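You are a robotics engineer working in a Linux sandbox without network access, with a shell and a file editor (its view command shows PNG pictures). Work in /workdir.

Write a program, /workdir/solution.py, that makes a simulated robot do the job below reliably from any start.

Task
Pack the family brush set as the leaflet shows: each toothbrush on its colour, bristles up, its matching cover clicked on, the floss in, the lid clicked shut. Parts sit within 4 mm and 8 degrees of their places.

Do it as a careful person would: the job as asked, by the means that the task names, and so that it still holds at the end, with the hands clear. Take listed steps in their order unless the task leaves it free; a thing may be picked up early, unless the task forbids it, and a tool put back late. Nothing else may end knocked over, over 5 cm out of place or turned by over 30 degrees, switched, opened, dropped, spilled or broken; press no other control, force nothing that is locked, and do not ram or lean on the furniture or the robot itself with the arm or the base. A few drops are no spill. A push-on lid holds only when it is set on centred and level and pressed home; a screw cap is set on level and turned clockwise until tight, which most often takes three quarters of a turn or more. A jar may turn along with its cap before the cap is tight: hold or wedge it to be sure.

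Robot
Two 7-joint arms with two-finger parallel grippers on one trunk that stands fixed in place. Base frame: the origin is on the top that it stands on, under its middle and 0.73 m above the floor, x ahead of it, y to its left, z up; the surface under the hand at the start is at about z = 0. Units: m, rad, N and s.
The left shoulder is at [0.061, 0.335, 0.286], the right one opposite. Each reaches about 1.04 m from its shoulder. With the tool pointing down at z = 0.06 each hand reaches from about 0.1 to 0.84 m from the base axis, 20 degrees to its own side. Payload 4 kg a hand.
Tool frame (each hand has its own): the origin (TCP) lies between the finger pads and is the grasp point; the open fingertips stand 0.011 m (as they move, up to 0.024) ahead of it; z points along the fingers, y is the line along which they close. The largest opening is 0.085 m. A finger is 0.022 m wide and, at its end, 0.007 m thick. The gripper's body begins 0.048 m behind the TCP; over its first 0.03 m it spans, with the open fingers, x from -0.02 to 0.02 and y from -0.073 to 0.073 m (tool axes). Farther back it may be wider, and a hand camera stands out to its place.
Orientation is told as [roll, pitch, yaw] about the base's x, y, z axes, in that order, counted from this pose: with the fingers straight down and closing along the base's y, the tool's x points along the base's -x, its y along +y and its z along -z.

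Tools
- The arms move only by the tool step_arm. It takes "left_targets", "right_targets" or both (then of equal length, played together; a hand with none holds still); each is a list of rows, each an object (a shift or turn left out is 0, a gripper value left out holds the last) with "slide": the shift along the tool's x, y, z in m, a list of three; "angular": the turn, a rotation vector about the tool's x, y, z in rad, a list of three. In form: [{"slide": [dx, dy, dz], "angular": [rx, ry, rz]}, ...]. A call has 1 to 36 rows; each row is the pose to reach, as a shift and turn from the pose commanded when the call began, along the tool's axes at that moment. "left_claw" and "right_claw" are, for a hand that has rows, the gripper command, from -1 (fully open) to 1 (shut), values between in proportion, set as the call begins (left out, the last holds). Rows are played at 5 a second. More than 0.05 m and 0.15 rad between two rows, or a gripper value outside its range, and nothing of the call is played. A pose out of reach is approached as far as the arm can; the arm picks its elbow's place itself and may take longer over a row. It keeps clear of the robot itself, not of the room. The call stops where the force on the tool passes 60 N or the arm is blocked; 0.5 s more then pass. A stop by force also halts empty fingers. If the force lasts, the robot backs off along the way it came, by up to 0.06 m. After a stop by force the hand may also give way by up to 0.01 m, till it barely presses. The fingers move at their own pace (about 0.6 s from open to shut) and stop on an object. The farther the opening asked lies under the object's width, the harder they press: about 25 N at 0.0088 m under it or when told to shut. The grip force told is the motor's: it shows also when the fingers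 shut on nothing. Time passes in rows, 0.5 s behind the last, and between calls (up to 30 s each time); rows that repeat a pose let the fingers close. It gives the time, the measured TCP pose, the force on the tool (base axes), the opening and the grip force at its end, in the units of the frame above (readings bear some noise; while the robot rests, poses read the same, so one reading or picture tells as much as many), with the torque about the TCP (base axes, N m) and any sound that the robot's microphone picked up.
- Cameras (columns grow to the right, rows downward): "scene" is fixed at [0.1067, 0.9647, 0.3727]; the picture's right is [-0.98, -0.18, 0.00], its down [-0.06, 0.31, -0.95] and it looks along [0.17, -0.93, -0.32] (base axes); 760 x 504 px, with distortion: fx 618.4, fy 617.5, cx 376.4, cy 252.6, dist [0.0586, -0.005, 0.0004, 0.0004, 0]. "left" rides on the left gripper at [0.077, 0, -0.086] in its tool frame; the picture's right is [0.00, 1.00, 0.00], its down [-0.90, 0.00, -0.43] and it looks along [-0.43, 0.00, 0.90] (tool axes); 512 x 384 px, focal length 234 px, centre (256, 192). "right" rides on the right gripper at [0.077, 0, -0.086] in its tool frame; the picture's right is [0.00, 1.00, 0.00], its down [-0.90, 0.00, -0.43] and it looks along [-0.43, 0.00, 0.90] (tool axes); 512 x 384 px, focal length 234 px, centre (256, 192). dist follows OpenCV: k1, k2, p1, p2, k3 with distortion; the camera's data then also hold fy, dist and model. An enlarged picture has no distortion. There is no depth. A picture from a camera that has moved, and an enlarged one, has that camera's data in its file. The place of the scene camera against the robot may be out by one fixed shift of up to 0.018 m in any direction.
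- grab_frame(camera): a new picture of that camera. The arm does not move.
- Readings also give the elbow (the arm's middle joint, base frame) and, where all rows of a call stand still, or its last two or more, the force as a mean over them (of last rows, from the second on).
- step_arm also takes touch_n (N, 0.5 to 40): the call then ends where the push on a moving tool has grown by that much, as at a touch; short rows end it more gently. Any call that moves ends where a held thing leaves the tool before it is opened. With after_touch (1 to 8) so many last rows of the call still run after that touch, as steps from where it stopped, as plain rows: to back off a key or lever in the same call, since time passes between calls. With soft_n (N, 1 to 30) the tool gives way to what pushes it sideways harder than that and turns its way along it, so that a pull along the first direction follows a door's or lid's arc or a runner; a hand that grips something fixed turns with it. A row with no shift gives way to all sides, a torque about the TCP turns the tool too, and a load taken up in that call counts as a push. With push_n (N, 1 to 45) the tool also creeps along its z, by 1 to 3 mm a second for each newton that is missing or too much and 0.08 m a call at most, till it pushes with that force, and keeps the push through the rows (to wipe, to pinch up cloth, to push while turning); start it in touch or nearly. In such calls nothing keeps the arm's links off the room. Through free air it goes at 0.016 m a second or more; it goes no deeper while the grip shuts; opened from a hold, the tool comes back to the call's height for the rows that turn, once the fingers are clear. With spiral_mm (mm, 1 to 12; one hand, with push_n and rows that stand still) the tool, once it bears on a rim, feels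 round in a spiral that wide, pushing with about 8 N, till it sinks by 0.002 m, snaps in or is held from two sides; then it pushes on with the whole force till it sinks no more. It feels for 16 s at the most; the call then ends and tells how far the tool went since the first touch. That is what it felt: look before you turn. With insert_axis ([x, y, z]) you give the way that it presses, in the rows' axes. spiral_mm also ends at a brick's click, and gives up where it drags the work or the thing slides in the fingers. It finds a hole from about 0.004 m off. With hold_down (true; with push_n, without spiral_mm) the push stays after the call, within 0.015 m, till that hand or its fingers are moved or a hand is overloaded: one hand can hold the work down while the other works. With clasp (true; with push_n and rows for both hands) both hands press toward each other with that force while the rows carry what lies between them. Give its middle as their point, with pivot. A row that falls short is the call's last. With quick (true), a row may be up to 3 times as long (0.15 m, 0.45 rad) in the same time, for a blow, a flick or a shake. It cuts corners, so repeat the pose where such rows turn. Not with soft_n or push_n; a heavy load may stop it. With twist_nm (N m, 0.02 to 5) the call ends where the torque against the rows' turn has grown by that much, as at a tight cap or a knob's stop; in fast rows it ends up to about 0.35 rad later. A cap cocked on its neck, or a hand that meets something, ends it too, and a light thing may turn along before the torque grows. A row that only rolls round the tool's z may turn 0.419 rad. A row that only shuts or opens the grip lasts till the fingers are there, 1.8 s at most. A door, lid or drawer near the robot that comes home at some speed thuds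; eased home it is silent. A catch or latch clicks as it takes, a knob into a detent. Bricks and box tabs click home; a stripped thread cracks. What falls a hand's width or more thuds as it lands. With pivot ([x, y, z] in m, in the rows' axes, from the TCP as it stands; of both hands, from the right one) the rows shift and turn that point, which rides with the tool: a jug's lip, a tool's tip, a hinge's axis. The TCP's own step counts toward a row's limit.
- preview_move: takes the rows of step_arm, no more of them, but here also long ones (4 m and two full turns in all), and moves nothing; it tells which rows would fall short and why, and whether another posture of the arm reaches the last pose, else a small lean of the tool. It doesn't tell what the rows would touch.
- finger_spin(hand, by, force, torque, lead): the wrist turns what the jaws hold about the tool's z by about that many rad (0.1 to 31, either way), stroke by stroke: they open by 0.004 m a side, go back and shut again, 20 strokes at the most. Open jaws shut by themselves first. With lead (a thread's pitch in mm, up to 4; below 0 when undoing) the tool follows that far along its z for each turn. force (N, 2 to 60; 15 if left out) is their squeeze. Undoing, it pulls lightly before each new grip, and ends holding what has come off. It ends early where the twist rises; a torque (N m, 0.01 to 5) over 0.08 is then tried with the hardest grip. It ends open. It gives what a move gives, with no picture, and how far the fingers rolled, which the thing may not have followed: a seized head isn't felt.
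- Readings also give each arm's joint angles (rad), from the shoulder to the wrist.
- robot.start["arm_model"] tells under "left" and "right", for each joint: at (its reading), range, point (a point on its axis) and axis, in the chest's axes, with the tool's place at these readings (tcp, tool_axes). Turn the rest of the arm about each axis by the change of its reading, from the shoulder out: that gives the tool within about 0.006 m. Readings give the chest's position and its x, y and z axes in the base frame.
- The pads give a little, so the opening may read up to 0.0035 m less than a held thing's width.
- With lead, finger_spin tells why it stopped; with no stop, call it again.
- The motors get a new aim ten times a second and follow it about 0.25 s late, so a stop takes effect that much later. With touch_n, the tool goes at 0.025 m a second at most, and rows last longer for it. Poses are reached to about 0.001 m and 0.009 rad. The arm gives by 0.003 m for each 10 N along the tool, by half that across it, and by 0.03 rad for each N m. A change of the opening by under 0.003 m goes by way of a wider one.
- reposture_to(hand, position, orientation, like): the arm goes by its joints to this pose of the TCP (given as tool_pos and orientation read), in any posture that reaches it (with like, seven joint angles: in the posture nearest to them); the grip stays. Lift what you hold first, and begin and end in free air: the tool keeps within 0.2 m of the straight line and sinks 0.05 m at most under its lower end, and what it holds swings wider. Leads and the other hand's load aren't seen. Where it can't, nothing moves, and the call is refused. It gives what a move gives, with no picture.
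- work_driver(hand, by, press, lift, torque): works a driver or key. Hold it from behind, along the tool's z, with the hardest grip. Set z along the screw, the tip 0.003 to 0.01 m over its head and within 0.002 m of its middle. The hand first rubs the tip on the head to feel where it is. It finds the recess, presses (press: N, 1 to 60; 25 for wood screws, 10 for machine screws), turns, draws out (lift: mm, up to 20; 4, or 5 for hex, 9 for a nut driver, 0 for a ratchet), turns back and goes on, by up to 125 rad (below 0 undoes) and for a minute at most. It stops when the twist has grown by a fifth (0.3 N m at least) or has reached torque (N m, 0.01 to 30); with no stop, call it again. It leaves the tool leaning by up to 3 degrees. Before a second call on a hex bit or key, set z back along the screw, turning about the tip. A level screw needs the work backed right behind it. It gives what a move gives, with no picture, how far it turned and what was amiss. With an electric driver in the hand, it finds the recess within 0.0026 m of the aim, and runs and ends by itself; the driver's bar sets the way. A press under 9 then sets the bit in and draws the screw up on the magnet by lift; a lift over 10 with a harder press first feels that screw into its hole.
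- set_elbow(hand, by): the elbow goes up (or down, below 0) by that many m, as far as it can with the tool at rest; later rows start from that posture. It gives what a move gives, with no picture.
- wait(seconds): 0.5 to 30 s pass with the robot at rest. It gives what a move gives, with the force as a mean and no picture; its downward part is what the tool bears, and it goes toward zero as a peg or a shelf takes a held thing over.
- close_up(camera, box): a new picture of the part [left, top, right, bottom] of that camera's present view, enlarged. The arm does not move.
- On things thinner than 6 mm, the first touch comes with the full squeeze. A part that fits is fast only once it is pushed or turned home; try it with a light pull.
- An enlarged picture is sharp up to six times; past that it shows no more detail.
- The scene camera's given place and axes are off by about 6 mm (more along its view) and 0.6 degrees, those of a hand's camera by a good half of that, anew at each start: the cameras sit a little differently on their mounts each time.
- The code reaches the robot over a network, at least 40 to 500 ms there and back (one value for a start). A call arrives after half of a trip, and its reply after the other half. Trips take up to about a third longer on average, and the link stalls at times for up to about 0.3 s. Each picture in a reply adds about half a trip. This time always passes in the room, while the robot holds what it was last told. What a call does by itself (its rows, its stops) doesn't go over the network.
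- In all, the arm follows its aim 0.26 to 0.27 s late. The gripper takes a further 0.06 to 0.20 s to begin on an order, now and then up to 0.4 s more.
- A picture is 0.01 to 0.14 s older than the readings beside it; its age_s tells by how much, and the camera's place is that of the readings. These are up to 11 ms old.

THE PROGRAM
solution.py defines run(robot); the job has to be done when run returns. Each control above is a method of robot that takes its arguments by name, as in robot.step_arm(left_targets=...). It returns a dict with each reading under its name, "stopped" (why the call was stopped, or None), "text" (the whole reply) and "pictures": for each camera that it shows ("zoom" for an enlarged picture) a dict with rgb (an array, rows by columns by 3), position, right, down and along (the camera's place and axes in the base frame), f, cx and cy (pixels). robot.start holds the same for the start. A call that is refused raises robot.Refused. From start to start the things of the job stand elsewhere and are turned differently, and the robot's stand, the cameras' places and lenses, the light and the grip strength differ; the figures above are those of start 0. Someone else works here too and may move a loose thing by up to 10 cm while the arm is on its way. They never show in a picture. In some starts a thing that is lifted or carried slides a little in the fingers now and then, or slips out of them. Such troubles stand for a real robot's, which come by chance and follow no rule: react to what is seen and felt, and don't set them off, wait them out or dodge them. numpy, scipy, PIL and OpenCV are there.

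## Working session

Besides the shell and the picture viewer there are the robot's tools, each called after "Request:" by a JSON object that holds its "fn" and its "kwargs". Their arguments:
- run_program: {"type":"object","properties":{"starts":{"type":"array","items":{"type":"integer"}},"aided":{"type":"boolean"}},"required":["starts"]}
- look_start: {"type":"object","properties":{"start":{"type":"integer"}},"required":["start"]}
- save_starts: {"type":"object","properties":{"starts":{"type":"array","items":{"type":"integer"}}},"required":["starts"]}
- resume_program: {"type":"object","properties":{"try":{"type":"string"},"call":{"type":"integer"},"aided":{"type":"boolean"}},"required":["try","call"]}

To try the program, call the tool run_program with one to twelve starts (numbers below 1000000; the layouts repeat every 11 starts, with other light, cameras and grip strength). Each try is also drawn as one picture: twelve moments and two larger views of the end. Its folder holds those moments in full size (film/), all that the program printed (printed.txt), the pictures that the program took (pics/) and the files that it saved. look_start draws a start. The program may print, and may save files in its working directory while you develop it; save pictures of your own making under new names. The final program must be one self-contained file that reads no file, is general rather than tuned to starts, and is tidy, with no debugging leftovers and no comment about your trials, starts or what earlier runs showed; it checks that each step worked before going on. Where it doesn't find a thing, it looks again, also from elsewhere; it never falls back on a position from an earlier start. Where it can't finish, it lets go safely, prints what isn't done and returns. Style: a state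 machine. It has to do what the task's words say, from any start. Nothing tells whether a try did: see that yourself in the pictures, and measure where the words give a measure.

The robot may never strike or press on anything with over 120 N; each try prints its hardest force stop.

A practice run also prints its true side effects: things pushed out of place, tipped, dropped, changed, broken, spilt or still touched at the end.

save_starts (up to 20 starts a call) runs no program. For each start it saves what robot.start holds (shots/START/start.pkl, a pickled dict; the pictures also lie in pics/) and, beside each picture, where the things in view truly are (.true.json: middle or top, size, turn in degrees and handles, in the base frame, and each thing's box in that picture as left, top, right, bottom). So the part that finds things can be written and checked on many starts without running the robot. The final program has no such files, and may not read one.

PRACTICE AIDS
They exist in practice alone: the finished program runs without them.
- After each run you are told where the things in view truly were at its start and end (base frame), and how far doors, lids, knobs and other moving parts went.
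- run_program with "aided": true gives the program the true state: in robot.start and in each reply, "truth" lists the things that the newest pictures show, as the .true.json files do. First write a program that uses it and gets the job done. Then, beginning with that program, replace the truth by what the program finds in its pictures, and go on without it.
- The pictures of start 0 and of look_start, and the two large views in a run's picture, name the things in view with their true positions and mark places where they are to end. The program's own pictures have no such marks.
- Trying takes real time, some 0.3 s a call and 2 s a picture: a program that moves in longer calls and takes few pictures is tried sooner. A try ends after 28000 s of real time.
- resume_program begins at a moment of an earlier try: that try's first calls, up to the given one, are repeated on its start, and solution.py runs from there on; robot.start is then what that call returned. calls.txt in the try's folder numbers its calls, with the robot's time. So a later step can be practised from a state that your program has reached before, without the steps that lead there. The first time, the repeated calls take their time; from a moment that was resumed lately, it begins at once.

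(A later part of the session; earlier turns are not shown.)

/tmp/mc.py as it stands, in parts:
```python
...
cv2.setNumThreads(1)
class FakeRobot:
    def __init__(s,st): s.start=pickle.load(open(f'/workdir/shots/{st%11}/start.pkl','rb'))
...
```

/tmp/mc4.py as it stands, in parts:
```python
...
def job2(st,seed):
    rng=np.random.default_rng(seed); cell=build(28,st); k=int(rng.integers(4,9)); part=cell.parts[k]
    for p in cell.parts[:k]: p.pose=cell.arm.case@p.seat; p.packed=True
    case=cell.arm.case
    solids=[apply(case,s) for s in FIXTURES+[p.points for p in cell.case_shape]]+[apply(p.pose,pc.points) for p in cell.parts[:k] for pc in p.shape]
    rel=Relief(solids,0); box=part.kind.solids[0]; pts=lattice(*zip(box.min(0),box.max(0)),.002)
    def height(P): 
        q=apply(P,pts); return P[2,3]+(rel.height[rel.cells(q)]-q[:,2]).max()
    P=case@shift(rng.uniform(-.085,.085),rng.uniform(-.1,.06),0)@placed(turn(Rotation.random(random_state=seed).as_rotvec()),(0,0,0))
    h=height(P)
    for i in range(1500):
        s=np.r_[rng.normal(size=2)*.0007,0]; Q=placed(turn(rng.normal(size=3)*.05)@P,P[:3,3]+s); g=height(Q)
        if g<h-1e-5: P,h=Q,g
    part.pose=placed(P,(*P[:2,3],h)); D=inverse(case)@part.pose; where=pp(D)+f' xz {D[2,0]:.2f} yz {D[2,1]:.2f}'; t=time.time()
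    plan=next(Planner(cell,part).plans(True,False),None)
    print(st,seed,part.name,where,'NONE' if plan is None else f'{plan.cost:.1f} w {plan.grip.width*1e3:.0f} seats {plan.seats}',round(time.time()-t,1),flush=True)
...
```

```bash
cd /workdir && cat /tmp/mc2.py; sed -i 's/next(Planner(cell,part).plans(True,False),None)/Planner(cell,part).best_move(True,False)/' /tmp/mc.py /tmp/mc4.py; sed -i 's/^class FakeRobot:/Cell.can_reach=lambda *a: True\nclass FakeRobot:/' /tmp/mc.py; (timeout 560 ./py /tmp/mc4.py 0 50 > /tmp/mc4.out 2>&1 &) ; timeout 560 ./py /tmp/mc2.py 0 60 > /tmp/mc2.out 2>&1; tail -70 /tmp/mc2.out; cat /tmp/mc4.out
```

```text
exec(open('/tmp/mc.py').read().split("if __name__")[0])
for i in range(int(sys.argv[1]),int(sys.argv[2])):
    for st in (23,26,27,28,29,30):
        r=job((st,100*st+i))
        if r: print(*r,flush=True)
27 2708 blue cover [ -84.13 -212.95   19.7 ] yaw 148.7 tilt 90.0 ['2.6', '0.0'] 0.7
28 2808 green cover [  69.52 -149.13   16.95] yaw -112.1 tilt 0.0 ['0.0'] 0.0
29 2908 blue cover [116.25   0.75  16.95] yaw -74.8 tilt 180.0 ['5.1', '2.5', '0.0'] 7.3
30 3008 blue cover [106.61  54.38  16.95] yaw 69.8 tilt 180.0 ['6.2', '2.5', '0.0'] 6.7
23 2309 pink cover [121.26  10.13  19.7 ] yaw 167.5 tilt 90.0 ['4.5', '0.0'] 0.6
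26 2609 green cover [ -24.32 -137.51   16.95] yaw -155.0 tilt 180.0 ['5.1', '2.5', '0.0'] 7.7
27 2709 orange cover [155.03 124.85  16.95] yaw 113.1 tilt 0.0 ['0.0'] 0.0
28 2809 pink cover [-52.8  70.3  23. ] yaw 49.9 tilt 90.0 ['6.0', '2.5', '0.0'] 6.5
29 2909 blue cover [206.4   33.81   8.64] yaw 96.0 tilt 90.0 ['2.6', '0.0'] 0.9
30 3009 green cover [ 218.1  -142.64    9.42] yaw -30.5 tilt 90.0 ['4.2', '0.0'] 0.6
23 2310 floss [-182.27   22.23   13.31] yaw -140.7 tilt 90.0 ['2.4', '0.6'] 1.0
26 2610 green cover [ 118.89 -134.01   16.95] yaw 136.6 tilt 0.0 ['0.0'] 0.0
27 2710 floss [-51.68 132.31  24.2 ] yaw 135.3 tilt 90.0 ['3.2', '2.4', '0.6'] 9.2
28 2810 orange cover [-132.93 -112.05    6.02] yaw 86.7 tilt 0.0 ['0.0'] 0.0
29 2910 green cover [154.   -37.53  19.7 ] yaw -49.0 tilt 90.0 ['2.5', '0.0'] 0.8
30 3010 floss [146.73  76.64  19.2 ] yaw -108.2 tilt 0.0 ['0.6'] 0.0
23 2311 pink cover [144.11  40.63  19.7 ] yaw 127.3 tilt 90.0 ['2.5', '0.0'] 0.8
26 2611 orange cover [   9.19 -130.46   16.95] yaw 124.2 tilt 180.0 ['6.3', '5.1', '2.5', '0.0'] 26.9
27 2711 pink cover [-22.1  176.96  19.7 ] yaw 148.4 tilt 90.0 ['2.8', '0.0'] 0.7
28 2811 pink cover [-160.55  113.93    6.02] yaw 146.7 tilt 180.0 ['5.4', '2.5', '0.0'] 6.7
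29 2911 pink cover [132.19 -82.07  16.95] yaw 171.8 tilt 180.0 ['5.1', '2.5', '0.0'] 7.7
30 3011 floss [122.    64.56  24.2 ] yaw 41.4 tilt 90.0 ['2.6', '0.6'] 0.8
23 2312 orange cover [138.27 236.04  19.7 ] yaw 111.3 tilt 90.0 ['2.6', '0.0'] 0.7
26 2612 green cover [  28.56 -128.95   16.95] yaw -86.1 tilt 0.0 ['0.5', '0.0'] 2.4
27 2712 orange cover [136.76 102.56  19.7 ] yaw -106.0 tilt 90.0 ['2.6', '0.0'] 0.8
28 2812 floss [ 69.81 181.13  19.2 ] yaw 119.4 tilt 0.0 ['0.6'] 0.0
29 2912 blue cover [148.63  -6.73  19.7 ] yaw 137.7 tilt 90.0 ['2.5', '0.0'] 0.8
30 3012 blue cover [110.19  49.66  16.95] yaw -51.5 tilt 0.0 ['2.7', '0.0'] 1.6
23 2313 orange cover [111.14  31.32  19.7 ] yaw -56.8 tilt 90.0 ['4.0', '2.5', '0.0'] 9.0
26 2613 green cover [ 115.55 -124.29   19.7 ] yaw 48.7 tilt 90.0 ['2.5', '0.0'] 0.7
27 2713 floss [-152.45  109.9     8.34] yaw 142.1 tilt 0.0 ['0.9'] 0.0
28 2813 orange cover [-55.58 -72.07  20.25] yaw -168.2 tilt 180.0 ['6.3', '5.1', '2.5', '0.0'] 29.1
29 2913 blue cover [126.83 -31.41  16.95] yaw 117.0 tilt 180.0 ['5.1', '2.5', '0.0'] 7.1
30 3013 floss [132.7  122.73  24.2 ] yaw 49.3 tilt 90.0 ['3.0', '0.6'] 0.9
23 2314 pink cover [201.71   3.51   8.81] yaw -154.2 tilt 90.0 ['3.0', '2.5', '0.0'] 8.5
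26 2614 pink cover [112.56  -2.37  16.95] yaw 82.9 tilt 180.0 ['5.1', '2.5', '0.0'] 7.6
27 2714 floss [-74.65 180.13  24.2 ] yaw -104.2 tilt 90.0 ['2.4', '0.6'] 1.2
28 2814 pink cover [-53.31 -56.43  23.  ] yaw 102.5 tilt 90.0 ['2.8', '0.0'] 1.0
29 2914 pink cover [121.75 -69.13  16.95] yaw 110.1 tilt 180.0 ['5.1', '2.5', '0.0'] 7.4
30 3014 green cover [   6.17 -135.06   16.95] yaw -61.8 tilt 180.0 ['5.6', '5.1', '2.5', '0.0'] 24.2
23 2315 floss [-156.55   56.36   13.31] yaw 155.1 tilt 90.0 ['3.3', '0.6'] 0.8
26 2615 blue cover [ -19.47 -128.47   16.95] yaw -27.1 tilt 180.0 ['5.3', '2.5', '0.0'] 7.1
27 2715 green cover [ 56.86 162.57  16.95] yaw -7.2 tilt 180.0 ['5.1', '2.5', '0.0'] 7.6
28 2815 blue cover [ 108.41 -123.16   19.7 ] yaw -0.7 tilt 90.0 ['2.6', '0.0'] 0.7
29 2915 orange cover [ 56.09 162.06  16.95] yaw 96.7 tilt 180.0 ['5.0', '2.5', '0.0'] 7.7
30 3015 pink cover [109.6  -62.14  16.95] yaw 66.7 tilt 180.0 ['5.3', '2.5', '0.0'] 7.4
23 2316 floss [-232.82   66.95   13.31] yaw -45.3 tilt 90.0 ['3.2', '2.4', '0.6'] 9.5
26 2616 green cover [  37.27 -140.24   19.7 ] yaw -149.9 tilt 90.0 ['2.5', '0.0'] 0.8
27 2716 pink cover [-60.65 169.22  16.95] yaw 97.4 tilt 180.0 ['5.0', '2.5', '0.0'] 8.3
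28 2816 orange cover [-184.03  -80.2     8.77] yaw 111.9 tilt 90.0 ['2.5', '0.0'] 0.9
29 2916 floss [ 21.61 140.64  24.2 ] yaw 177.7 tilt 90.0 ['4.1', '0.9'] 0.7
30 3016 blue cover [ 95.34 194.52  16.95] yaw 18.9 tilt 0.0 ['0.0'] 0.0
23 2317 pink cover [123.78 -44.51  16.95] yaw -167.6 tilt 0.0 ['0.3'] 0.0
26 2617 floss [ 85.07 153.17  24.2 ] yaw 165.3 tilt 90.0 ['2.4', '0.6'] 1.1
27 2717 green cover [135.57 -13.88  19.7 ] yaw -149.4 tilt 90.0 ['2.6', '0.0'] 0.8
28 2817 pink cover [-174.59   90.5     6.02] yaw 108.9 tilt 0.0 ['0.4'] 0.0
29 2917 pink cover [  75.16 -142.17   16.95] yaw -86.5 tilt 180.0 ['6.2', '2.6', '0.0'] 6.6
30 3017 green cover [130.77 -85.68  19.7 ] yaw -144.4 tilt 90.0 ['2.5', '0.0'] 0.7
23 2318 pink cover [130.61 -47.34  19.7 ] yaw 157.6 tilt 90.0 ['2.5', '0.0'] 0.7
26 2618 floss [ 60.24 148.42  24.2 ] yaw 61.2 tilt 90.0 ['3.3', '0.6'] 0.8
27 2718 blue cover [ -85.28 -149.48   19.7 ] yaw -48.8 tilt 90.0 ['2.5', '0.0'] 0.7
28 2818 blue cover [133.38 -50.78  16.95] yaw 167.3 tilt 180.0 ['5.1', '2.5', '0.0'] 7.0
29 2918 blue cover [113.02  -9.68  19.7 ] yaw -70.5 tilt 90.0 ['3.7', '0.0'] 0.7
30 3018 pink cover [ 58.24 147.74  19.7 ] yaw 158.3 tilt 90.0 ['2.5', '0.0'] 0.7
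23 2319 orange cover [144.03 233.57  19.7 ] yaw -72.6 tilt 90.0 ['3.1', '0.0'] 0.6
26 2619 orange cover [102.93 -53.77  16.95] yaw 96.1 tilt 0.0 ['1.3', '0.0'] 2.2
27 2719 pink cover [-12.15 172.72  16.95] yaw 95.2 tilt 180.0 ['5.0', '2.5', '0.0'] 7.6
28 2819 green cover [  99.24 -125.93   19.7 ] yaw 18.2 tilt 90.0 ['2.6', '0.0'] 0.9
29 2919 floss [139.93 183.3   24.2 ] yaw 30.3 tilt 90.0 ['3.8', '0.9'] 0.9
30 3019 floss [131.44  88.52  24.2 ] yaw -146.0 tilt 90.0 ['2.9', '0.6'] 1.0
23 0 floss [-52.88 -98.01  45.38] yaw 19.9 tilt 89.6 xz 0.15 yz 0.99 2.4 w 48 seats False 0.9
26 1 pink cover [ 69.52 -75.53  38.99] yaw -0.3 tilt 89.8 xz -0.57 yz -0.82 3.2 w 14 seats False 7.0
27 2 floss [-57.22  39.47  26.46] yaw -89.9 tilt 9.8 xz 0.17 yz 0.00 0.9 w 48 seats True 0.0
28 3 floss [-58.8   42.34  27.55] yaw 1.8 tilt 89.8 xz 0.00 yz -1.00 2.9 w 18 seats False 7.8
29 4 blue cover [-1.12 46.94 34.87] yaw -161.5 tilt 0.1 xz 0.00 yz 0.00 0.5 w 36 seats True 0.0
30 5 blue cover [ 50.07 -11.46  36.46] yaw 177.8 tilt 12.5 xz -0.00 yz 0.22 0.0 w 36 seats True 0.0
23 6 pink cover [-15.27 -42.61  34.2 ] yaw -57.2 tilt 67.8 xz -0.37 yz 0.85 6.1 w 14 seats False 5.4
26 7 floss [69.35 19.66 37.11] yaw -46.1 tilt 179.8 xz -0.00 yz 0.00 4.4 w 48 seats False 6.4
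27 8 blue cover [ 82.75 -48.72  37.51] yaw 147.9 tilt 90.2 xz -0.00 yz -1.00 2.5 w 36 seats False 0.7
28 9 pink cover [-54.97  -9.04  26.27] yaw 175.6 tilt 0.1 xz 0.00 yz 0.00 0.5 w 19 seats False 1.9
29 10 blue cover [-54.16  45.39  23.01] yaw 143.1 tilt 90.0 xz 0.00 yz -1.00 4.4 w 14 seats False 6.6
30 11 orange cover [-4.06 -3.48 37.35] yaw 17.3 tilt 90.3 xz -0.00 yz -1.00 2.9 w 36 seats False 0.7
23 12 blue cover [ 76.67 -67.68  31.04] yaw -89.2 tilt 32.5 xz 0.01 yz 0.54 1.9 w 36 seats False 1.8
26 13 floss [51.47 32.98 34.73] yaw -89.7 tilt 147.9 xz 0.00 yz -0.53 3.8 w 48 seats False 6.9
27 14 orange cover [-20.06  17.94  33.81] yaw 0.9 tilt 148.9 xz -0.52 yz -0.02 5.9 w 19 seats False 16.0
28 15 floss [ 57.86 -47.95  41.99] yaw -10.2 tilt 96.3 xz 0.24 yz 0.96 3.5 w 48 seats False 0.6
29 16 pink cover [-12.68 -84.9   40.66] yaw -159.5 tilt 179.7 xz 0.00 yz 0.00 5.1 w 36 seats False 5.5
30 17 blue cover [-53.69 -13.37  37.52] yaw -0.5 tilt 89.9 xz 1.00 yz 0.00 2.4 w 19 seats False 0.7
23 18 floss [ 34.15 -43.77  37.  ] yaw 177.7 tilt 179.3 xz 0.00 yz 0.01 4.4 w 48 seats False 6.8
26 19 pink cover [ 80.81 -60.    37.25] yaw 164.8 tilt 84.2 xz -0.44 yz 0.89 3.3 w 14 seats False 6.7
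27 20 floss [ -9.8  -85.49  42.87] yaw -23.0 tilt 0.0 xz 0.00 yz -0.00 0.6 w 48 seats True 0.0
28 21 green cover [18.77 14.64 30.  ] yaw -89.7 tilt 37.0 xz -0.01 yz 0.60 1.5 w 36 seats False 1.4
29 22 blue cover [-59.15 -85.68  23.03] yaw -170.8 tilt 89.9 xz -0.00 yz -1.00 NONE 0.2
30 23 orange cover [ 17.76 -80.65  23.01] yaw -90.3 tilt 90.0 xz 0.00 yz 1.00 NONE 0.2
23 24 green cover [-19.5    1.16  36.99] yaw 0.5 tilt 90.0 xz -0.51 yz -0.86 3.1 w 14 seats False 7.2
26 25 pink cover [-62.53 -62.4   23.05] yaw 122.8 tilt 90.0 xz 0.00 yz -1.00 5.1 w 14 seats False 6.7
27 26 floss [-58.2  -89.93  40.06] yaw 179.3 tilt 172.5 xz -0.13 yz -0.01 4.4 w 48 seats False 6.5
28 27 orange cover [-53.67 -83.25  20.32] yaw -19.2 tilt 179.7 xz -0.00 yz 0.00 NONE 0.2
29 28 blue cover [65.44 28.43 34.86] yaw 176.8 tilt 179.9 xz 0.00 yz -0.00 5.1 w 36 seats False 5.5
30 29 floss [-1.83 -8.27 39.29] yaw -91.6 tilt 5.9 xz 0.10 yz 0.01 0.6 w 48 seats True 0.0
23 30 orange cover [ -9.55 -82.16  33.66] yaw -83.5 tilt 126.7 xz 0.32 yz -0.74 4.9 w 36 seats False 6.2
26 31 pink cover [-60.26  12.58  26.28] yaw -26.2 tilt 0.1 xz 0.00 yz 0.00 0.5 w 19 seats False 1.9
27 32 floss [  8.75 -40.08  41.98] yaw -172.0 tilt 89.5 xz -0.00 yz 1.00 2.9 w 48 seats False 0.8
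28 33 floss [14.88 44.6  42.11] yaw 142.1 tilt 90.0 xz -0.00 yz 1.00 2.4 w 48 seats False 0.9
29 34 orange cover [ 53.64 -58.67  34.16] yaw -159.5 tilt 93.8 xz -0.47 yz 0.88 3.3 w 14 seats False 7.1
30 35 orange cover [-11.11  39.45  23.02] yaw 88.9 tilt 89.9 xz -0.00 yz 1.00 NONE 0.3
23 36 green cover [-4.77 47.31 34.95] yaw -180.0 tilt 149.0 xz -0.51 yz 0.00 6.3 w 19 seats False 22.3
26 37 orange cover [ 25.22 -92.12  33.27] yaw -24.2 tilt 51.6 xz 0.60 yz 0.51 1.4 w 19 seats False 2.4
27 38 green cover [-54.01   8.43  26.26] yaw -15.4 tilt 180.0 xz -0.00 yz -0.00 5.6 w 19 seats False 18.5
28 39 floss [  6.74 -79.64  42.9 ] yaw 29.2 tilt 179.8 xz 0.00 yz -0.00 4.4 w 48 seats False 7.9
29 40 pink cover [30.6  42.2  37.61] yaw -61.7 tilt 89.9 xz 0.00 yz -1.00 2.6 w 36 seats False 0.7
30 41 blue cover [ 48.93 -89.63  38.63] yaw -47.5 tilt 17.6 xz -0.21 yz -0.22 0.1 w 36 seats True 0.0
23 42 orange cover [-10.    31.29  34.88] yaw 53.0 tilt 0.3 xz 0.00 yz 0.00 0.3 w 36 seats True 0.0
26 43 pink cover [-61.2 -87.   20.3] yaw -171.6 tilt 179.9 xz -0.00 yz -0.00 NONE 0.4
27 44 blue cover [-43.15 -38.82  26.44] yaw -79.7 tilt 90.1 xz -0.20 yz 0.98 5.5 w 14 seats False 6.1
28 45 floss [ 2.16 19.71 42.09] yaw 131.4 tilt 90.3 xz 0.00 yz -1.00 2.4 w 48 seats False 1.1
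29 46 pink cover [-69.05 -58.37  31.51] yaw 109.9 tilt 90.1 xz 1.00 yz 0.00 3.4 w 19 seats False 0.5
30 47 orange cover [ 52.97 -45.37  35.57] yaw 127.4 tilt 67.9 xz -0.25 yz 0.89 4.3 w 36 seats False 0.5
23 48 orange cover [23.78 -5.4  37.12] yaw 1.9 tilt 90.9 xz 0.51 yz -0.86 3.4 w 14 seats False 8.3
26 49 orange cover [ 19.06 -51.35  23.01] yaw 88.2 tilt 89.9 xz 0.00 yz -1.00 NONE 0.4
```

```bash
cd /workdir && ls && wc -l src/* && cat build && ls runs | tail -12
```

```text
__pycache__
build
dev
keep
pics
py
runs
shots
solution.py
src
start0
  144 src/10_geometry.py
  106 src/15_models.py
  347 src/20_vision.py
  294 src/30_motion.py
  180 src/35_parts.py
  233 src/38_cell.py
  165 src/39_plan.py
  351 src/40_job.py
 1820 total
#!/bin/sh
cd /workdir; if [ "$1" = final ]; then cat src/* > solution.py; else cat src/* dev/hooks.py > solution.py; fi; python -m pyflakes solution.py 2>/dev/null; python -m py_compile solution.py
030_start40
031_start1
031_start5
031_start9
032_start0
032_start1
032_start2
032_start3
032_start4
032_start5
032_start6
032_start7
```

```bash
cd /workdir && cat src/40_job.py
```

```text
# ------------------------------------------------------------------------------------------------------ the job

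MOST_SURVEYS, MOST_ATTEMPTS, MOST_SETBACKS = 6, 8, 40
WIDTH_TOLERANCE = 0.0025
TOUCH, FINGERTIP_FORCE, LID_ON_RIM_FORCE = 4.0, 20.0, 28.0


class State(enum.Enum):
    SURVEY = "find the case and the leaflet"
    CALIBRATE = "calibrate the hands' cameras on the case"
    CHOOSE = "choose what to do next"
    SEARCH = "find a part and measure how it lies"
    DEVISE = "find a way to move it"
    MAKE_ROOM = "make room for the hand"
    PICK = "take it"
    SET_ASIDE = "set it down, to take it anew"
    HAND_OVER = "pass it to the other hand"
    SEAT = "put it in its place and press it home"
    PRESS = "press it home where it lies"
    VERIFY = "check the case and all that is in it"
    RECOVER = "let go and get clear after a setback"
    FINISH = "park the arms and report"
    DONE = "done"


class Job:
    """The state machine: each state is a method that checks its own result and returns the next state."""

    def __init__(self, robot):
        self.cell = Cell(robot)
        self.overview, self.sweeps, self.surveys, self.setbacks = [], itertools.count(), 0, 0
        self.part = self.plan = self.source = None
        self.held = None        # the part's pose in the tool's frame, while it is in the hand
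        self.calibrated, self.verified = set(), True

    def run(self):
        state = State.SURVEY
        while state is not State.DONE:
            try:
                state = getattr(self, state.name.lower())()
            except Setback as setback:
                print(f"Could not {state.value}{f' ({self.part.name})' if self.part else ''}: {setback}")
                self.setbacks += 1
                state = State.RECOVER if self.setbacks < MOST_SETBACKS else State.FINISH
            self.listen()

    def listen(self):
        """A catch that was heard is that of the part at hand; but after a pop, no cover is trusted until pressed again."""
        link, part = self.cell.link, self.part
        if link.sounds and part:
            part.clicked = part.kind.clicks and link.latched
            if "pop" in link.sounds and part.kind is not LID:
                for brush in (other for other in self.cell.parts if other.kind is COVERED_BRUSH):
                    brush.packed = brush.pressed = False
        link.sounds.clear()

    def survey(self):
        cell = self.cell
        self.surveys += 1
        if self.surveys > MOST_SURVEYS:
            return State.FINISH
        self.overview = cell.sweep(next(self.sweeps))
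        score, case, colours = max(map(find_case, self.overview), key=lambda found: found[0])
        if score < 0.35:
            raise Setback("the case is not in sight")
        for arm in cell.arms:
            arm.case = case
        if all(part.pose is None for part in cell.parts):
            cell.case_shape, cell.parts = case_shape(colours), packing_list(colours)
        cell.leaflet, self.calibrated = find_leaflet(self.overview, case), set()
        return State.CALIBRATE

    def calibrate(self):
        cell = self.cell
        for arm in sorted(cell.arms, key=lambda arm: arm is not cell.arm):
            cell.calibrate(arm)
            self.calibrated.add(arm)
        cell.leaflet = find_leaflet(self.overview, cell.arm.case)
        return State.CHOOSE

    def choose(self):
        """Every part is located before any is moved, so that the hands can keep clear of them all."""
        cell = self.cell
        if len(self.calibrated) < len(cell.arms):
            return State.SURVEY
        lid_first = cell.is_covered or self.part is cell.lid and cell.lid.pose is None
        if not self.verified and not lid_first:
            return State.VERIFY
        order = [cell.lid] if lid_first else sorted(cell.parts, key=lambda part: not part.trapped)
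        unpacked = [part for part in order if not part.packed]
        if not unpacked or unpacked[0].attempts >= MOST_ATTEMPTS:
            return State.FINISH
        unseen = [part for part in unpacked if part.pose is None and (part is unpacked[0] or not part.missing)]
        self.part = self.part if self.part in unseen else (unseen + unpacked)[0]
        if unseen:
            return State.SEARCH
        return State.PRESS if cell.needs_only_a_push(self.part) else State.DEVISE

    def wide_looks(self, part):
        """Ever wider looks for the part: the pictures at hand, a view from over where it was, new sweeps of the table."""
        if part.hint is None:
            yield self.overview
        else:
            yield list(self.cell.views(part.hint[:3, 3] * (1, 1, 0), 0.3, PART_VIEWS[1:]))
        for _ in SWEEPS:
            self.overview = self.cell.sweep(next(self.sweeps))
            yield self.overview

    def search(self):
        cell, part, tried = self.cell, self.part, []
        pose = None if part.hint is None else cell.examine(part, part.hint[:3, 3], [part.hint])
        looks = self.wide_looks(part)
        while pose is None and (pictures := next(looks, None)) is not None:
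            untried = (spot for spot in cell.candidates(part, pictures)
                       if all(np.linalg.norm(spot - other) > 0.02 for other in tried))
            for spot in itertools.islice(untried, 4):
                tried.append(spot)
                if (pose := cell.examine(part, spot)) is not None:
                    break
        part.missing = pose is None
        if part.missing:
            part.attempts += 3
            raise Setback("it is nowhere to be seen")
        cell.note(part, pose)
        return State.CHOOSE

    def devise(self):
        cell, part = self.cell, self.part
        part.attempts += 1
        its_turn = part is next(other for other in cell.parts if not other.packed)
        # A lid that has not clicked is better set aside, so that what lies under it can be checked.
        self.plan = Planner(cell, part).best_move(its_turn, set_aside=not self.verified)
        return State.PICK if self.plan else State.MAKE_ROOM

    def make_room(self):
        """A part that no grip reaches is looked at once more; if that does not help, a neighbour is set aside."""
        part = self.part
        for neighbour in self.cell.neighbours(part) if part.trapped else ():
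            if plan := Planner(self.cell, neighbour).best_move(False, set_aside=True):
                self.part, self.plan = neighbour, plan
                return State.PICK
        part.trapped = True
        part.lose(part.pose)
        raise Setback("no grip reaches it")

    def pick(self):
        cell, part, plan = self.cell, self.part, self.plan
        arm, pose = plan.arm, part.pose
        part.tried += ((arm, plan.source @ plan.grip.tool),)
        cell.travel(arm, plan.source @ plan.grip.tool @ shift(z=-HOVER), plan.opening)
        part.lose(pose)
        picture = arm.picture(cell.scenery(), apply(pose, part.outline * 1.3))
        seen = fit([picture], part.shape, pose, SLIDING, axes=shift(*pose[:3, 3]))
        if seen.share < 0.6 or gap(seen.pose, pose)[0] > 0.005:
            raise Setback("it is no longer where it was")
        self.source, part.pressed = seen.pose @ inverse(pose) @ plan.source, False
        self.held, part.trapped = self.close_on(plan, self.source), False
        arm.move(raised(arm.pose, 0.016), stride=0.005)
        return State.SEAT if plan.seats else State.HAND_OVER if plan.onward else State.SET_ASIDE

    @staticmethod
    def close_on(plan, pose):
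        """Grips the part at the pose; returns its pose in the tool's frame."""
        arm, tool = plan.arm, pose @ plan.grip.tool
        for back in (0.028, 0.02):
            arm.move(tool @ shift(z=-back))
        if arm.feel(tool, 2 * TOUCH, 0.003):
            raise Setback("the fingers met something")
        arm.steer(tool[:3, 3], 1.2 * MM)
        arm.set_fingers(0.0)
        if abs(arm.opening - plan.grip.width) > WIDTH_TOLERANCE:
            raise Setback(f"the fingers closed to {arm.opening / MM:.1f} mm")
        error = inverse(arm.pose) @ tool
        return placed(turn(rotation_vector(error) * Y), error[:3, 3] * (1, 0, 1)) @ inverse(plan.grip.tool)

    def hand_over(self):
        give, take = self.plan, self.plan.onward
        self.carry(give.target)
        pose, leaving = give.arm.pose @ self.held, take
        try:
            take.arm.move(*(pose @ take.grip.tool @ shift(z=-back) for back in (0.12, HOVER)), opening=take.opening,
                          stride=0.04)
            self.held = self.close_on(take, pose)
            self.plan, self.source, self.cell.arm, leaving = take, None, take.arm, give
        finally:
            leaving.arm.set_fingers(leaving.grip.width + 0.02)
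            leaving.arm.move(leaving.arm.pose @ shift(z=-0.08))
            self.cell.park(leaving.arm)
        return State.SEAT

    def carry(self, pose):
        """Brings the held part to the pose, and checks that it is still in the hand."""
        arm = self.plan.arm
        self.cell.travel(arm, pose @ inverse(self.held), load=apply(self.held, self.part.kind.points))
        if abs(arm.opening - self.plan.grip.width) > WIDTH_TOLERANCE:
            raise Setback("it has slipped")

    def let_go(self):
        """Opens the fingers a little and draws them back."""
        arm = self.cell.arm
        if self.held is not None:
            self.part.lose(arm.pose @ self.held)
            self.held = None
        arm.set_fingers(min(arm.opening + RELEASE, WIDE_OPEN))
        if arm.pose[2, 3] < 0.12:
            arm.move(arm.pose @ shift(z=-0.025), stride=0.006)

    def set_aside(self):
        arm, target = self.plan.arm, self.plan.target
        if target is self.source:
            self.source = None
        self.carry(raised(target, 0.02))
        if arm.feel(target @ inverse(self.held), TOUCH, 0.002):
            arm.ease()
        self.let_go()
        return State.CHOOSE

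    def look_in_hand(self):
        """Measures how the part sits in the fingers: as it was gripped, or sunk and pivoted under its weight."""
        arm, part = self.plan.arm, self.part
        picture = arm.picture(self.cell.scenery(), apply(arm.pose @ self.held, part.outline * 1.3))
        pads, expected = picture.tool @ shift(z=self.held[2, 3]), picture.tool @ self.held
        seen = fit([picture], part.shape, expected, HELD, NARROW_SEARCH, pads)
        plumb = pads @ turn(np.arctan2(-pads[2, 0], max(-pads[2, 2], 0.5)) * Y)
        slid = max((fit([picture], part.shape, plumb @ turn(pitch * Y) @ inverse(plumb) @ expected, SLID, axes=plumb)
                    for pitch in (0, -0.15, 0.15)), key=lambda each: each.merit)
        if slid.share > seen.share + 0.06 or gap(seen.pose, expected)[0] > MM:
            seen = slid
        if seen.share < 0.6:
            raise Setback("it cannot be made out in the hand")
        self.held = inverse(picture.tool) @ seen.pose

    def look_at_brush(self):
        """Measures where the brush lies that the held cover goes on."""
        arm, brush = self.plan.arm, self.part.brush
        pose = self.cell.seat(self.part, arm) @ inverse(COVER_ON_BRUSH)
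        in_hand = [piece.at(arm.pose @ self.held) for piece in self.part.shape]
        picture = arm.picture(self.cell.scenery(brush) + in_hand, apply(pose, corners((-100, -20), (-20, 20), (0,))))
        seen = fit([picture], brush.shape, pose, SLIDING * (1, 1, 1, 1, 1, 0.01), NARROW_SEARCH)
        if seen.share < 0.6:
            self.verified = False
            raise Setback("its brush is not where it was")
        brush.pose = seen.pose

    def seat(self):
        cell, part, arm, kind = self.cell, self.part, self.plan.arm, self.part.kind
        back = -0.025 * (self.plan.target @ self.plan.grip.tool)[:3, 0] * (1, 1, 0) * (kind is COVER)
        self.carry(shift(*back + 0.03 * Z) @ self.plan.target)
        if kind is COVER:
            self.look_at_brush()
        self.look_in_hand()
        seat = min(part.ways_round(cell.seat(part, arm)), key=lambda pose: gap(pose, self.plan.target)[1])
        goal = seat @ inverse(self.held)
        if not cell.relief().fits(goal, self.plan.grip.width - 0.002, spare=-MM):
            raise Setback("it has slid too far in the fingers")
        arm.move(raised(goal, 0.028), raised(goal, kind.entry + 0.008), stride=0.01)
        for height in (0.005, 0.002):
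            arm.move(raised(goal, kind.entry + height))
        self.source = None
        self.push_home(goal, kind.force)
        if part.brush and cell.link.latched:
            # The brush lies loosely in its lane and now goes with the cover, so both can be centred.
            error = (arm.case @ part.seat - arm.pose @ self.held)[:3, 3]
            arm.steer(arm.pose[:3, 3] + error * (1, 1, 0), 1.8 * MM)
            part.brush.pose = arm.case @ part.brush.seat
        self.let_go()
        return State.CHOOSE

    def push_home(self, tool, force):
        """Lowers the tool to about this pose and presses, up to the force or until the part clicks."""
        arm, self.verified = self.plan.arm, False
        arm.feel(raised(tool, 0.0005), TOUCH, 0.0015)
        arm.press(force, tool[2, 3] - 0.004)
        arm.ease()
        if self.part.kind is LID and not self.cell.link.latched:
            arm.feel_round(LID_ON_RIM_FORCE)
            arm.ease()

    def press(self):
        cell, part = self.cell, self.part
        part.attempts += 1
        part.pose, part.pressed = cell.seat(part, cell.arm), True
        plan = self.plan = Planner(cell, part).best_press()
        if plan is None:
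            part.lose(part.pose)
            raise Setback("the fingertips do not reach it")
        tool = cell.seat(part, plan.arm) @ plan.grip.tool
        cell.travel(plan.arm, raised(tool, HOVER), plan.opening)
        for height in (0.02, 0.014):
            plan.arm.move(raised(tool, height))
        part.lose(part.pose)
        self.push_home(tool, FINGERTIP_FORCE)
        plan.arm.move(raised(tool, 0.025))
        return State.CHOOSE

    def verify(self):
        """Checks the case and the parts in it from three sides; any part in doubt is then looked at closely."""
        cell, case, newest = self.cell, self.cell.arm.case, self.part
        if just_placed := newest.pose is None and gap(newest.hint, cell.seat(newest, cell.arm))[0] < 0.01:
            newest.pose = newest.hint
        cell.join_covers()
        subject = apply(case, corners((-92, 92), (-106, 106), (FLOOR, 35)))
        pictures = list(cell.views(subject.mean(0), 0.24, CASE_VIEWS, subject))
        seen = fit(pictures, cell.case_shape, cell.arm.case, SLIDING)
        if seen.share < 0.6 or gap(seen.pose, cell.arm.case)[0] > 0.0015:
            self.calibrated.discard(cell.arm)
            raise Setback("the case is not where it was")
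        for part in cell.parts[::-1]:
            if part.packed or part is newest and just_placed:
                for picture in pictures:
                    picture.allow_for(cell.scenery(part))
                seen = best_fit(pictures, part.shape, [part.pose])
                cell.note(part, seen.pose)
                if seen.share < GOOD_FIT or not (part.packed or part.brush):
                    part.lose(seen.pose)
        self.verified = True
        return State.CHOOSE

    def recover(self):
        """A part that is still in the hand goes back to where it came from, or else is lowered where it is."""
        arm = self.cell.arm
        if self.held is not None:
            self.verified = self.verified and not self.plan.seats
            if arm.opening > 0.004 and self.source is not None:
                self.plan, self.held = replace(self.plan, target=self.source), inverse(self.plan.grip.tool)
                return State.SET_ASIDE
            if arm.opening > 0.004:
                with contextlib.suppress(Setback):
                    arm.feel(raised(arm.pose, 0.02 - arm.pose[2, 3]), TOUCH, 0.002)
                    arm.ease()
        if arm is not None:
            with contextlib.suppress(Setback):
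                self.let_go()
        return State.CHOOSE

    def finish(self):
        if self.held is not None:
            self.source = None
            self.recover()
        for arm in sorted(self.cell.arms, key=lambda arm: arm is not self.cell.arm):
            try:
                self.cell.park(arm)
            except Setback as setback:
                print(f"Could not park the {arm.name} arm: {setback}")
        missing = [part.name for part in self.cell.parts if not part.packed] if self.cell.parts else ["the whole set"]
        print(f"Not packed: {', '.join(missing)}." if missing else "The set is packed and the lid has clicked shut.")
        return State.DONE


def run(robot):
    Job(robot).run()
```

```bash
cd /workdir && cat src/10_geometry.py src/15_models.py
```

```text
"""Packs the family brush set: brushes, head covers, floss, lid.

Lengths are in metres and angles in radians; poses are 4 x 4 matrices. The case's frame has its origin on the
table under the case's middle, x across the lanes (away from the floss pocket) and y from the heads to the tails.
A part's frame has its origin in the part's middle, x along it and z out of its top.
"""
import contextlib
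import enum
import functools
import itertools
import re
from dataclasses import dataclass, replace

import cv2
import numpy as np
from scipy.optimize import linear_sum_assignment
from scipy.spatial.transform import Rotation

MM = 1e-3
X, Y, Z = np.eye(3)


class Setback(Exception):
    """A step did not work; the job goes on by looking again."""


# ---------------------------------------------------------------------------------------------------- geometry

def shift(x=0.0, y=0.0, z=0.0):
    pose = np.eye(4)
    pose[:3, 3] = x, y, z
    return pose


def turn(vector):
    pose = np.eye(4)
    pose[:3, :3] = cv2.Rodrigues(np.asarray(vector, float))[0]
    return pose


def placed(pose, position):
    pose = pose.copy()
    pose[:3, 3] = position
    return pose


def nudged(pose, step):
    """The pose shifted by step[:3] and turned by step[3:], both along its own axes."""
    return pose @ placed(turn(step[3:]), step[:3])


def raised(pose, height):
    return shift(z=height) @ pose


def inverse(pose):
    result = np.eye(4)
    result[:3, :3] = pose[:3, :3].T
    result[:3, 3] = -pose[:3, :3].T @ pose[:3, 3]
    return result


def apply(pose, points):
    return np.asarray(points) @ pose[:3, :3].T + pose[:3, 3]


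def rotation_vector(pose):
    return Rotation.from_matrix(pose[:3, :3]).as_rotvec()


def gap(first, second):
    """Distance and angle between two poses."""
    between = inverse(first) @ second
    return np.linalg.norm(between[:3, 3]), np.arccos(np.clip((np.trace(between) - 2) / 2, -1, 1))


def is_near(first, second, distance, angle):
    return bool(np.less(gap(first, second), (distance, angle)).all())


def steps_between(first, last, stride, swivel):
    """Evenly spaced poses after the first, up to the last, that lie no farther apart than the stride and the swivel."""
    between = inverse(first) @ last
    count = int(np.ceil(max(*np.divide(gap(first, last), (stride, swivel)), 1)))
    return [nudged(first, np.r_[between[:3, 3], rotation_vector(between)] * number / count)
            for number in range(1, count)] + [last]


def unit(vector):
    return vector / np.maximum(np.linalg.norm(vector, axis=-1, keepdims=True), 1e-12)


def wrap(angle):
    return (angle + np.pi) % (2 * np.pi) - np.pi


def swing(source, target):
    """The rotation vector of the shortest turn from one direction to another."""
    axis = np.cross(source, target)
    return unit(axis) * np.arctan2(np.linalg.norm(axis), source @ target)


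def heading(pose):
    return np.arctan2(pose[1, 0], pose[0, 0])


def tilt(pose):
    return np.arccos(np.clip(pose[2, 2], -1, 1))


def levelled(pose):
    return placed(turn(heading(pose) * Z), pose[:3, 3])


def squared(pose):
    """The pose, rolled about its x axis until its y or its z axis is level."""
    roll = np.arctan2(pose[2, 1], pose[2, 2])
    return pose @ turn(-wrap(4 * roll) / 4 * X)


def corners(x, y, z):
    """The corners of a box given by three ranges in millimetres."""
    return np.array(list(itertools.product(x, y, z)), float) * MM


def lattice(x, y, z, spacing):
    axes = [np.linspace(low, high, 1 + int(np.ceil((high - low) / spacing))) for low, high in (x, y, z)]
    return np.stack(np.meshgrid(*axes), -1).reshape(-1, 3)


DOWN = np.diag([-1.0, 1.0, -1.0, 1.0])
HALF_TURN = turn(np.pi * Z)


def tool_pose(position, yaw, pitch=0.0):
    """A tool that points down; a positive pitch lifts its camera."""
    return placed(turn(yaw * Z) @ turn(pitch * Y) @ DOWN, position)


def lean_and_yaw(tool):
    lean = swing(-Z, tool[:3, 2])
    return lean, heading(turn(-lean) @ tool @ DOWN)


# ------------------------------------------------------------------------------------------- the set, as convex pieces

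COLOURS = ("orange", "green", "pink", "blue")
LANES = (-27.3, 2.7, 32.7, 62.7)
FLOOR, BOARD_TOP = 13.5, 10.2
LEAFLET_SLOPE, LEAFLET_HEIGHT = 2.2, 0.28
PRINTED_UNDER, SOLID, PRINTED_ON_TOP = -1, 0, 1


@dataclass(frozen=True, eq=False)
class Piece:
    """A convex piece; the cameras look for its outline if it has a tint."""
    points: np.ndarray
    tint: str = None
    layer: int = SOLID

    def at(self, pose):
        return Piece(apply(pose, self.points), self.tint, self.layer)


def around(middle, size):
    return middle - size / 2, middle + size / 2


def oval(x, y, z):
    angles = np.linspace(0, 2 * np.pi, 12, endpoint=False)
    return np.c_[np.mean(x) + np.ptp(x) / 2 * np.cos(angles), np.mean(y) + np.ptp(y) / 2 * np.sin(angles),
                 np.full(len(angles), z)] * MM


def rounded(x, y, z, radius):
    """A box with rounded edges."""
    core = corners(*((low + radius, high - radius) for low, high in (x, y, z)))
    fan = unit(np.array(list(itertools.product((0, 1), repeat=3))[1:], float))
    return (core[:, None] + radius * MM * np.sign(core - core.mean(0))[:, None] * fan).reshape(-1, 3)


def walls(x, y, z, thickness, tint=None):
    def sides(low, high):
        return (low, low + thickness), (high - thickness, high)

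    return [Piece(corners(*plan, z), tint) for plan in (*zip(sides(*x), (y, y)), *zip((x, x), sides(*y)))]


def case_shape(colours):
    pieces = walls((-89, 89), (-106, 106), (FLOOR, 28), 5)
    for lane, colour in zip(LANES, colours):
        pieces += [Piece(corners(around(lane, 22), y, (FLOOR,)), colour, PRINTED_UNDER)
                   for y in ((-94.2, -54), (-8.2, 49.9))]
        pieces += [Piece(corners(around(lane, 8), (-84, -65), (FLOOR, 20))),
                   Piece(corners(around(lane, 8), (92, 96), (FLOOR, 28)))]
        for y in ((-28, -20), (62, 70)):
            pieces += [Piece(corners(around(lane + side, 3), y, (FLOOR, 31.5))) for side in (-8, 8)]
            pieces.append(Piece(corners(around(lane, 19), y, (FLOOR, 20))))
    return pieces


CASE_FLOOR = [Piece(corners((-89, 89), (-106, 106), (FLOOR - 0.2,)), "maroon"),
              *(Piece(corners(around(lane, 22), (-54, 96), (FLOOR - 0.1,)), "white") for lane in LANES),
              *walls((-78, -45), (-27, 27), (FLOOR, 18), 5, "white")]
BOARD = corners((-105, 175), (-400, 400), (0, BOARD_TOP))
FIXTURES = [BOARD, corners((-89, 89), (-106, 106), (BOARD_TOP, FLOOR)), corners((-78, -45), (-27, 27), (FLOOR, 19.5)),
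            *(corners(around(x, 18), around(y, 18), (BOARD_TOP, 19)) for x in (-88, 88) for y in (-105, 105)),
            *(corners((-79, 109), around(y, 10), (BOARD_TOP, 23)) for y in (226, 316))]

# Along the handle: place, width, underside, top.
HANDLE = ((-63, 5.2, -4.3, 1.0), (-52, 5.4, -4.2, 1.3), (-35, 9.7, -4.8, 2.4), (-22, 12.2, -5.2, 2.5),
          (-10, 12.3, -5.4, 2.3), (22, 10.6, -5.4, 2.3), (55, 12.1, -5.5, 2.6), (75, 9.7, -4.8, 1.6), (90.7, 7.3, -4.5, 0.9))
HEAD_MIDDLE = -76.6


def handle_shape(colour):
    rings = [oval((low, high), around(0, width), place)[:, ::-1] for place, width, low, high in HANDLE]
    thumb_pad = np.r_[corners((-0.3, 29.3), around(0, 3.4), (2.1,)), corners((8, 21), around(0, 5.6), (2.1,))]
    return [*(Piece(np.r_[first, second], colour) for first, second in zip(rings, rings[1:])),
            Piece(thumb_pad, "white", PRINTED_ON_TOP)]


def brush_shape(colour):
    pieces = handle_shape(colour)
    pieces.append(Piece(rounded(around(HEAD_MIDDLE, 27.2), around(0, 10.8), (-4.6, -0.5), 1.5), "white"))
    for number in range(-2, 3):
        tuft = corners(around(HEAD_MIDDLE + 4.52 * number, 3.5), around(0, 8.4), (-0.5, 4.5))
        pieces.append(Piece(tuft, "white" if number % 2 else colour))
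    return pieces


def cover_shape(colour):
    length = around(0, 36)
    return [Piece(rounded(length, around(0, 19), (3.75, 6.75), 1.4), colour),
            Piece(corners(length, around(0, 19), (-1.2, 3.75)), colour),
            *(Piece(corners(length, around(side, 2.4), (-6.75, 0)), colour) for side in (-8.3, 8.3)),
            *(Piece(oval(around(x, 2), around(0, 2), 6.75), "ink", PRINTED_ON_TOP) for x in (-8, 0, 8))]


def floss_shape():
    letters = (corners(around(-15, 2.6), (-6.6, 5.4), (9,)), corners(around(-8.8, 2.6), (-6.6, 6.4), (9,)),
               oval(around(-1.5, 8.4), (-6.6, 2.5), 9))
    return [Piece(rounded(around(0, 48), around(0, 28), around(0, 18), 3.7), "white"),
            *(Piece(letter, "ink", PRINTED_ON_TOP) for letter in letters)]


def lid_shape():
    """The lid is clear, so the cameras see it by its handle, whose middle is the origin of its frame."""
    return [Piece(rounded(around(0, 69.5), around(0, 15.6), (-9.5, 6.85), 3.7), "maroon")]
```

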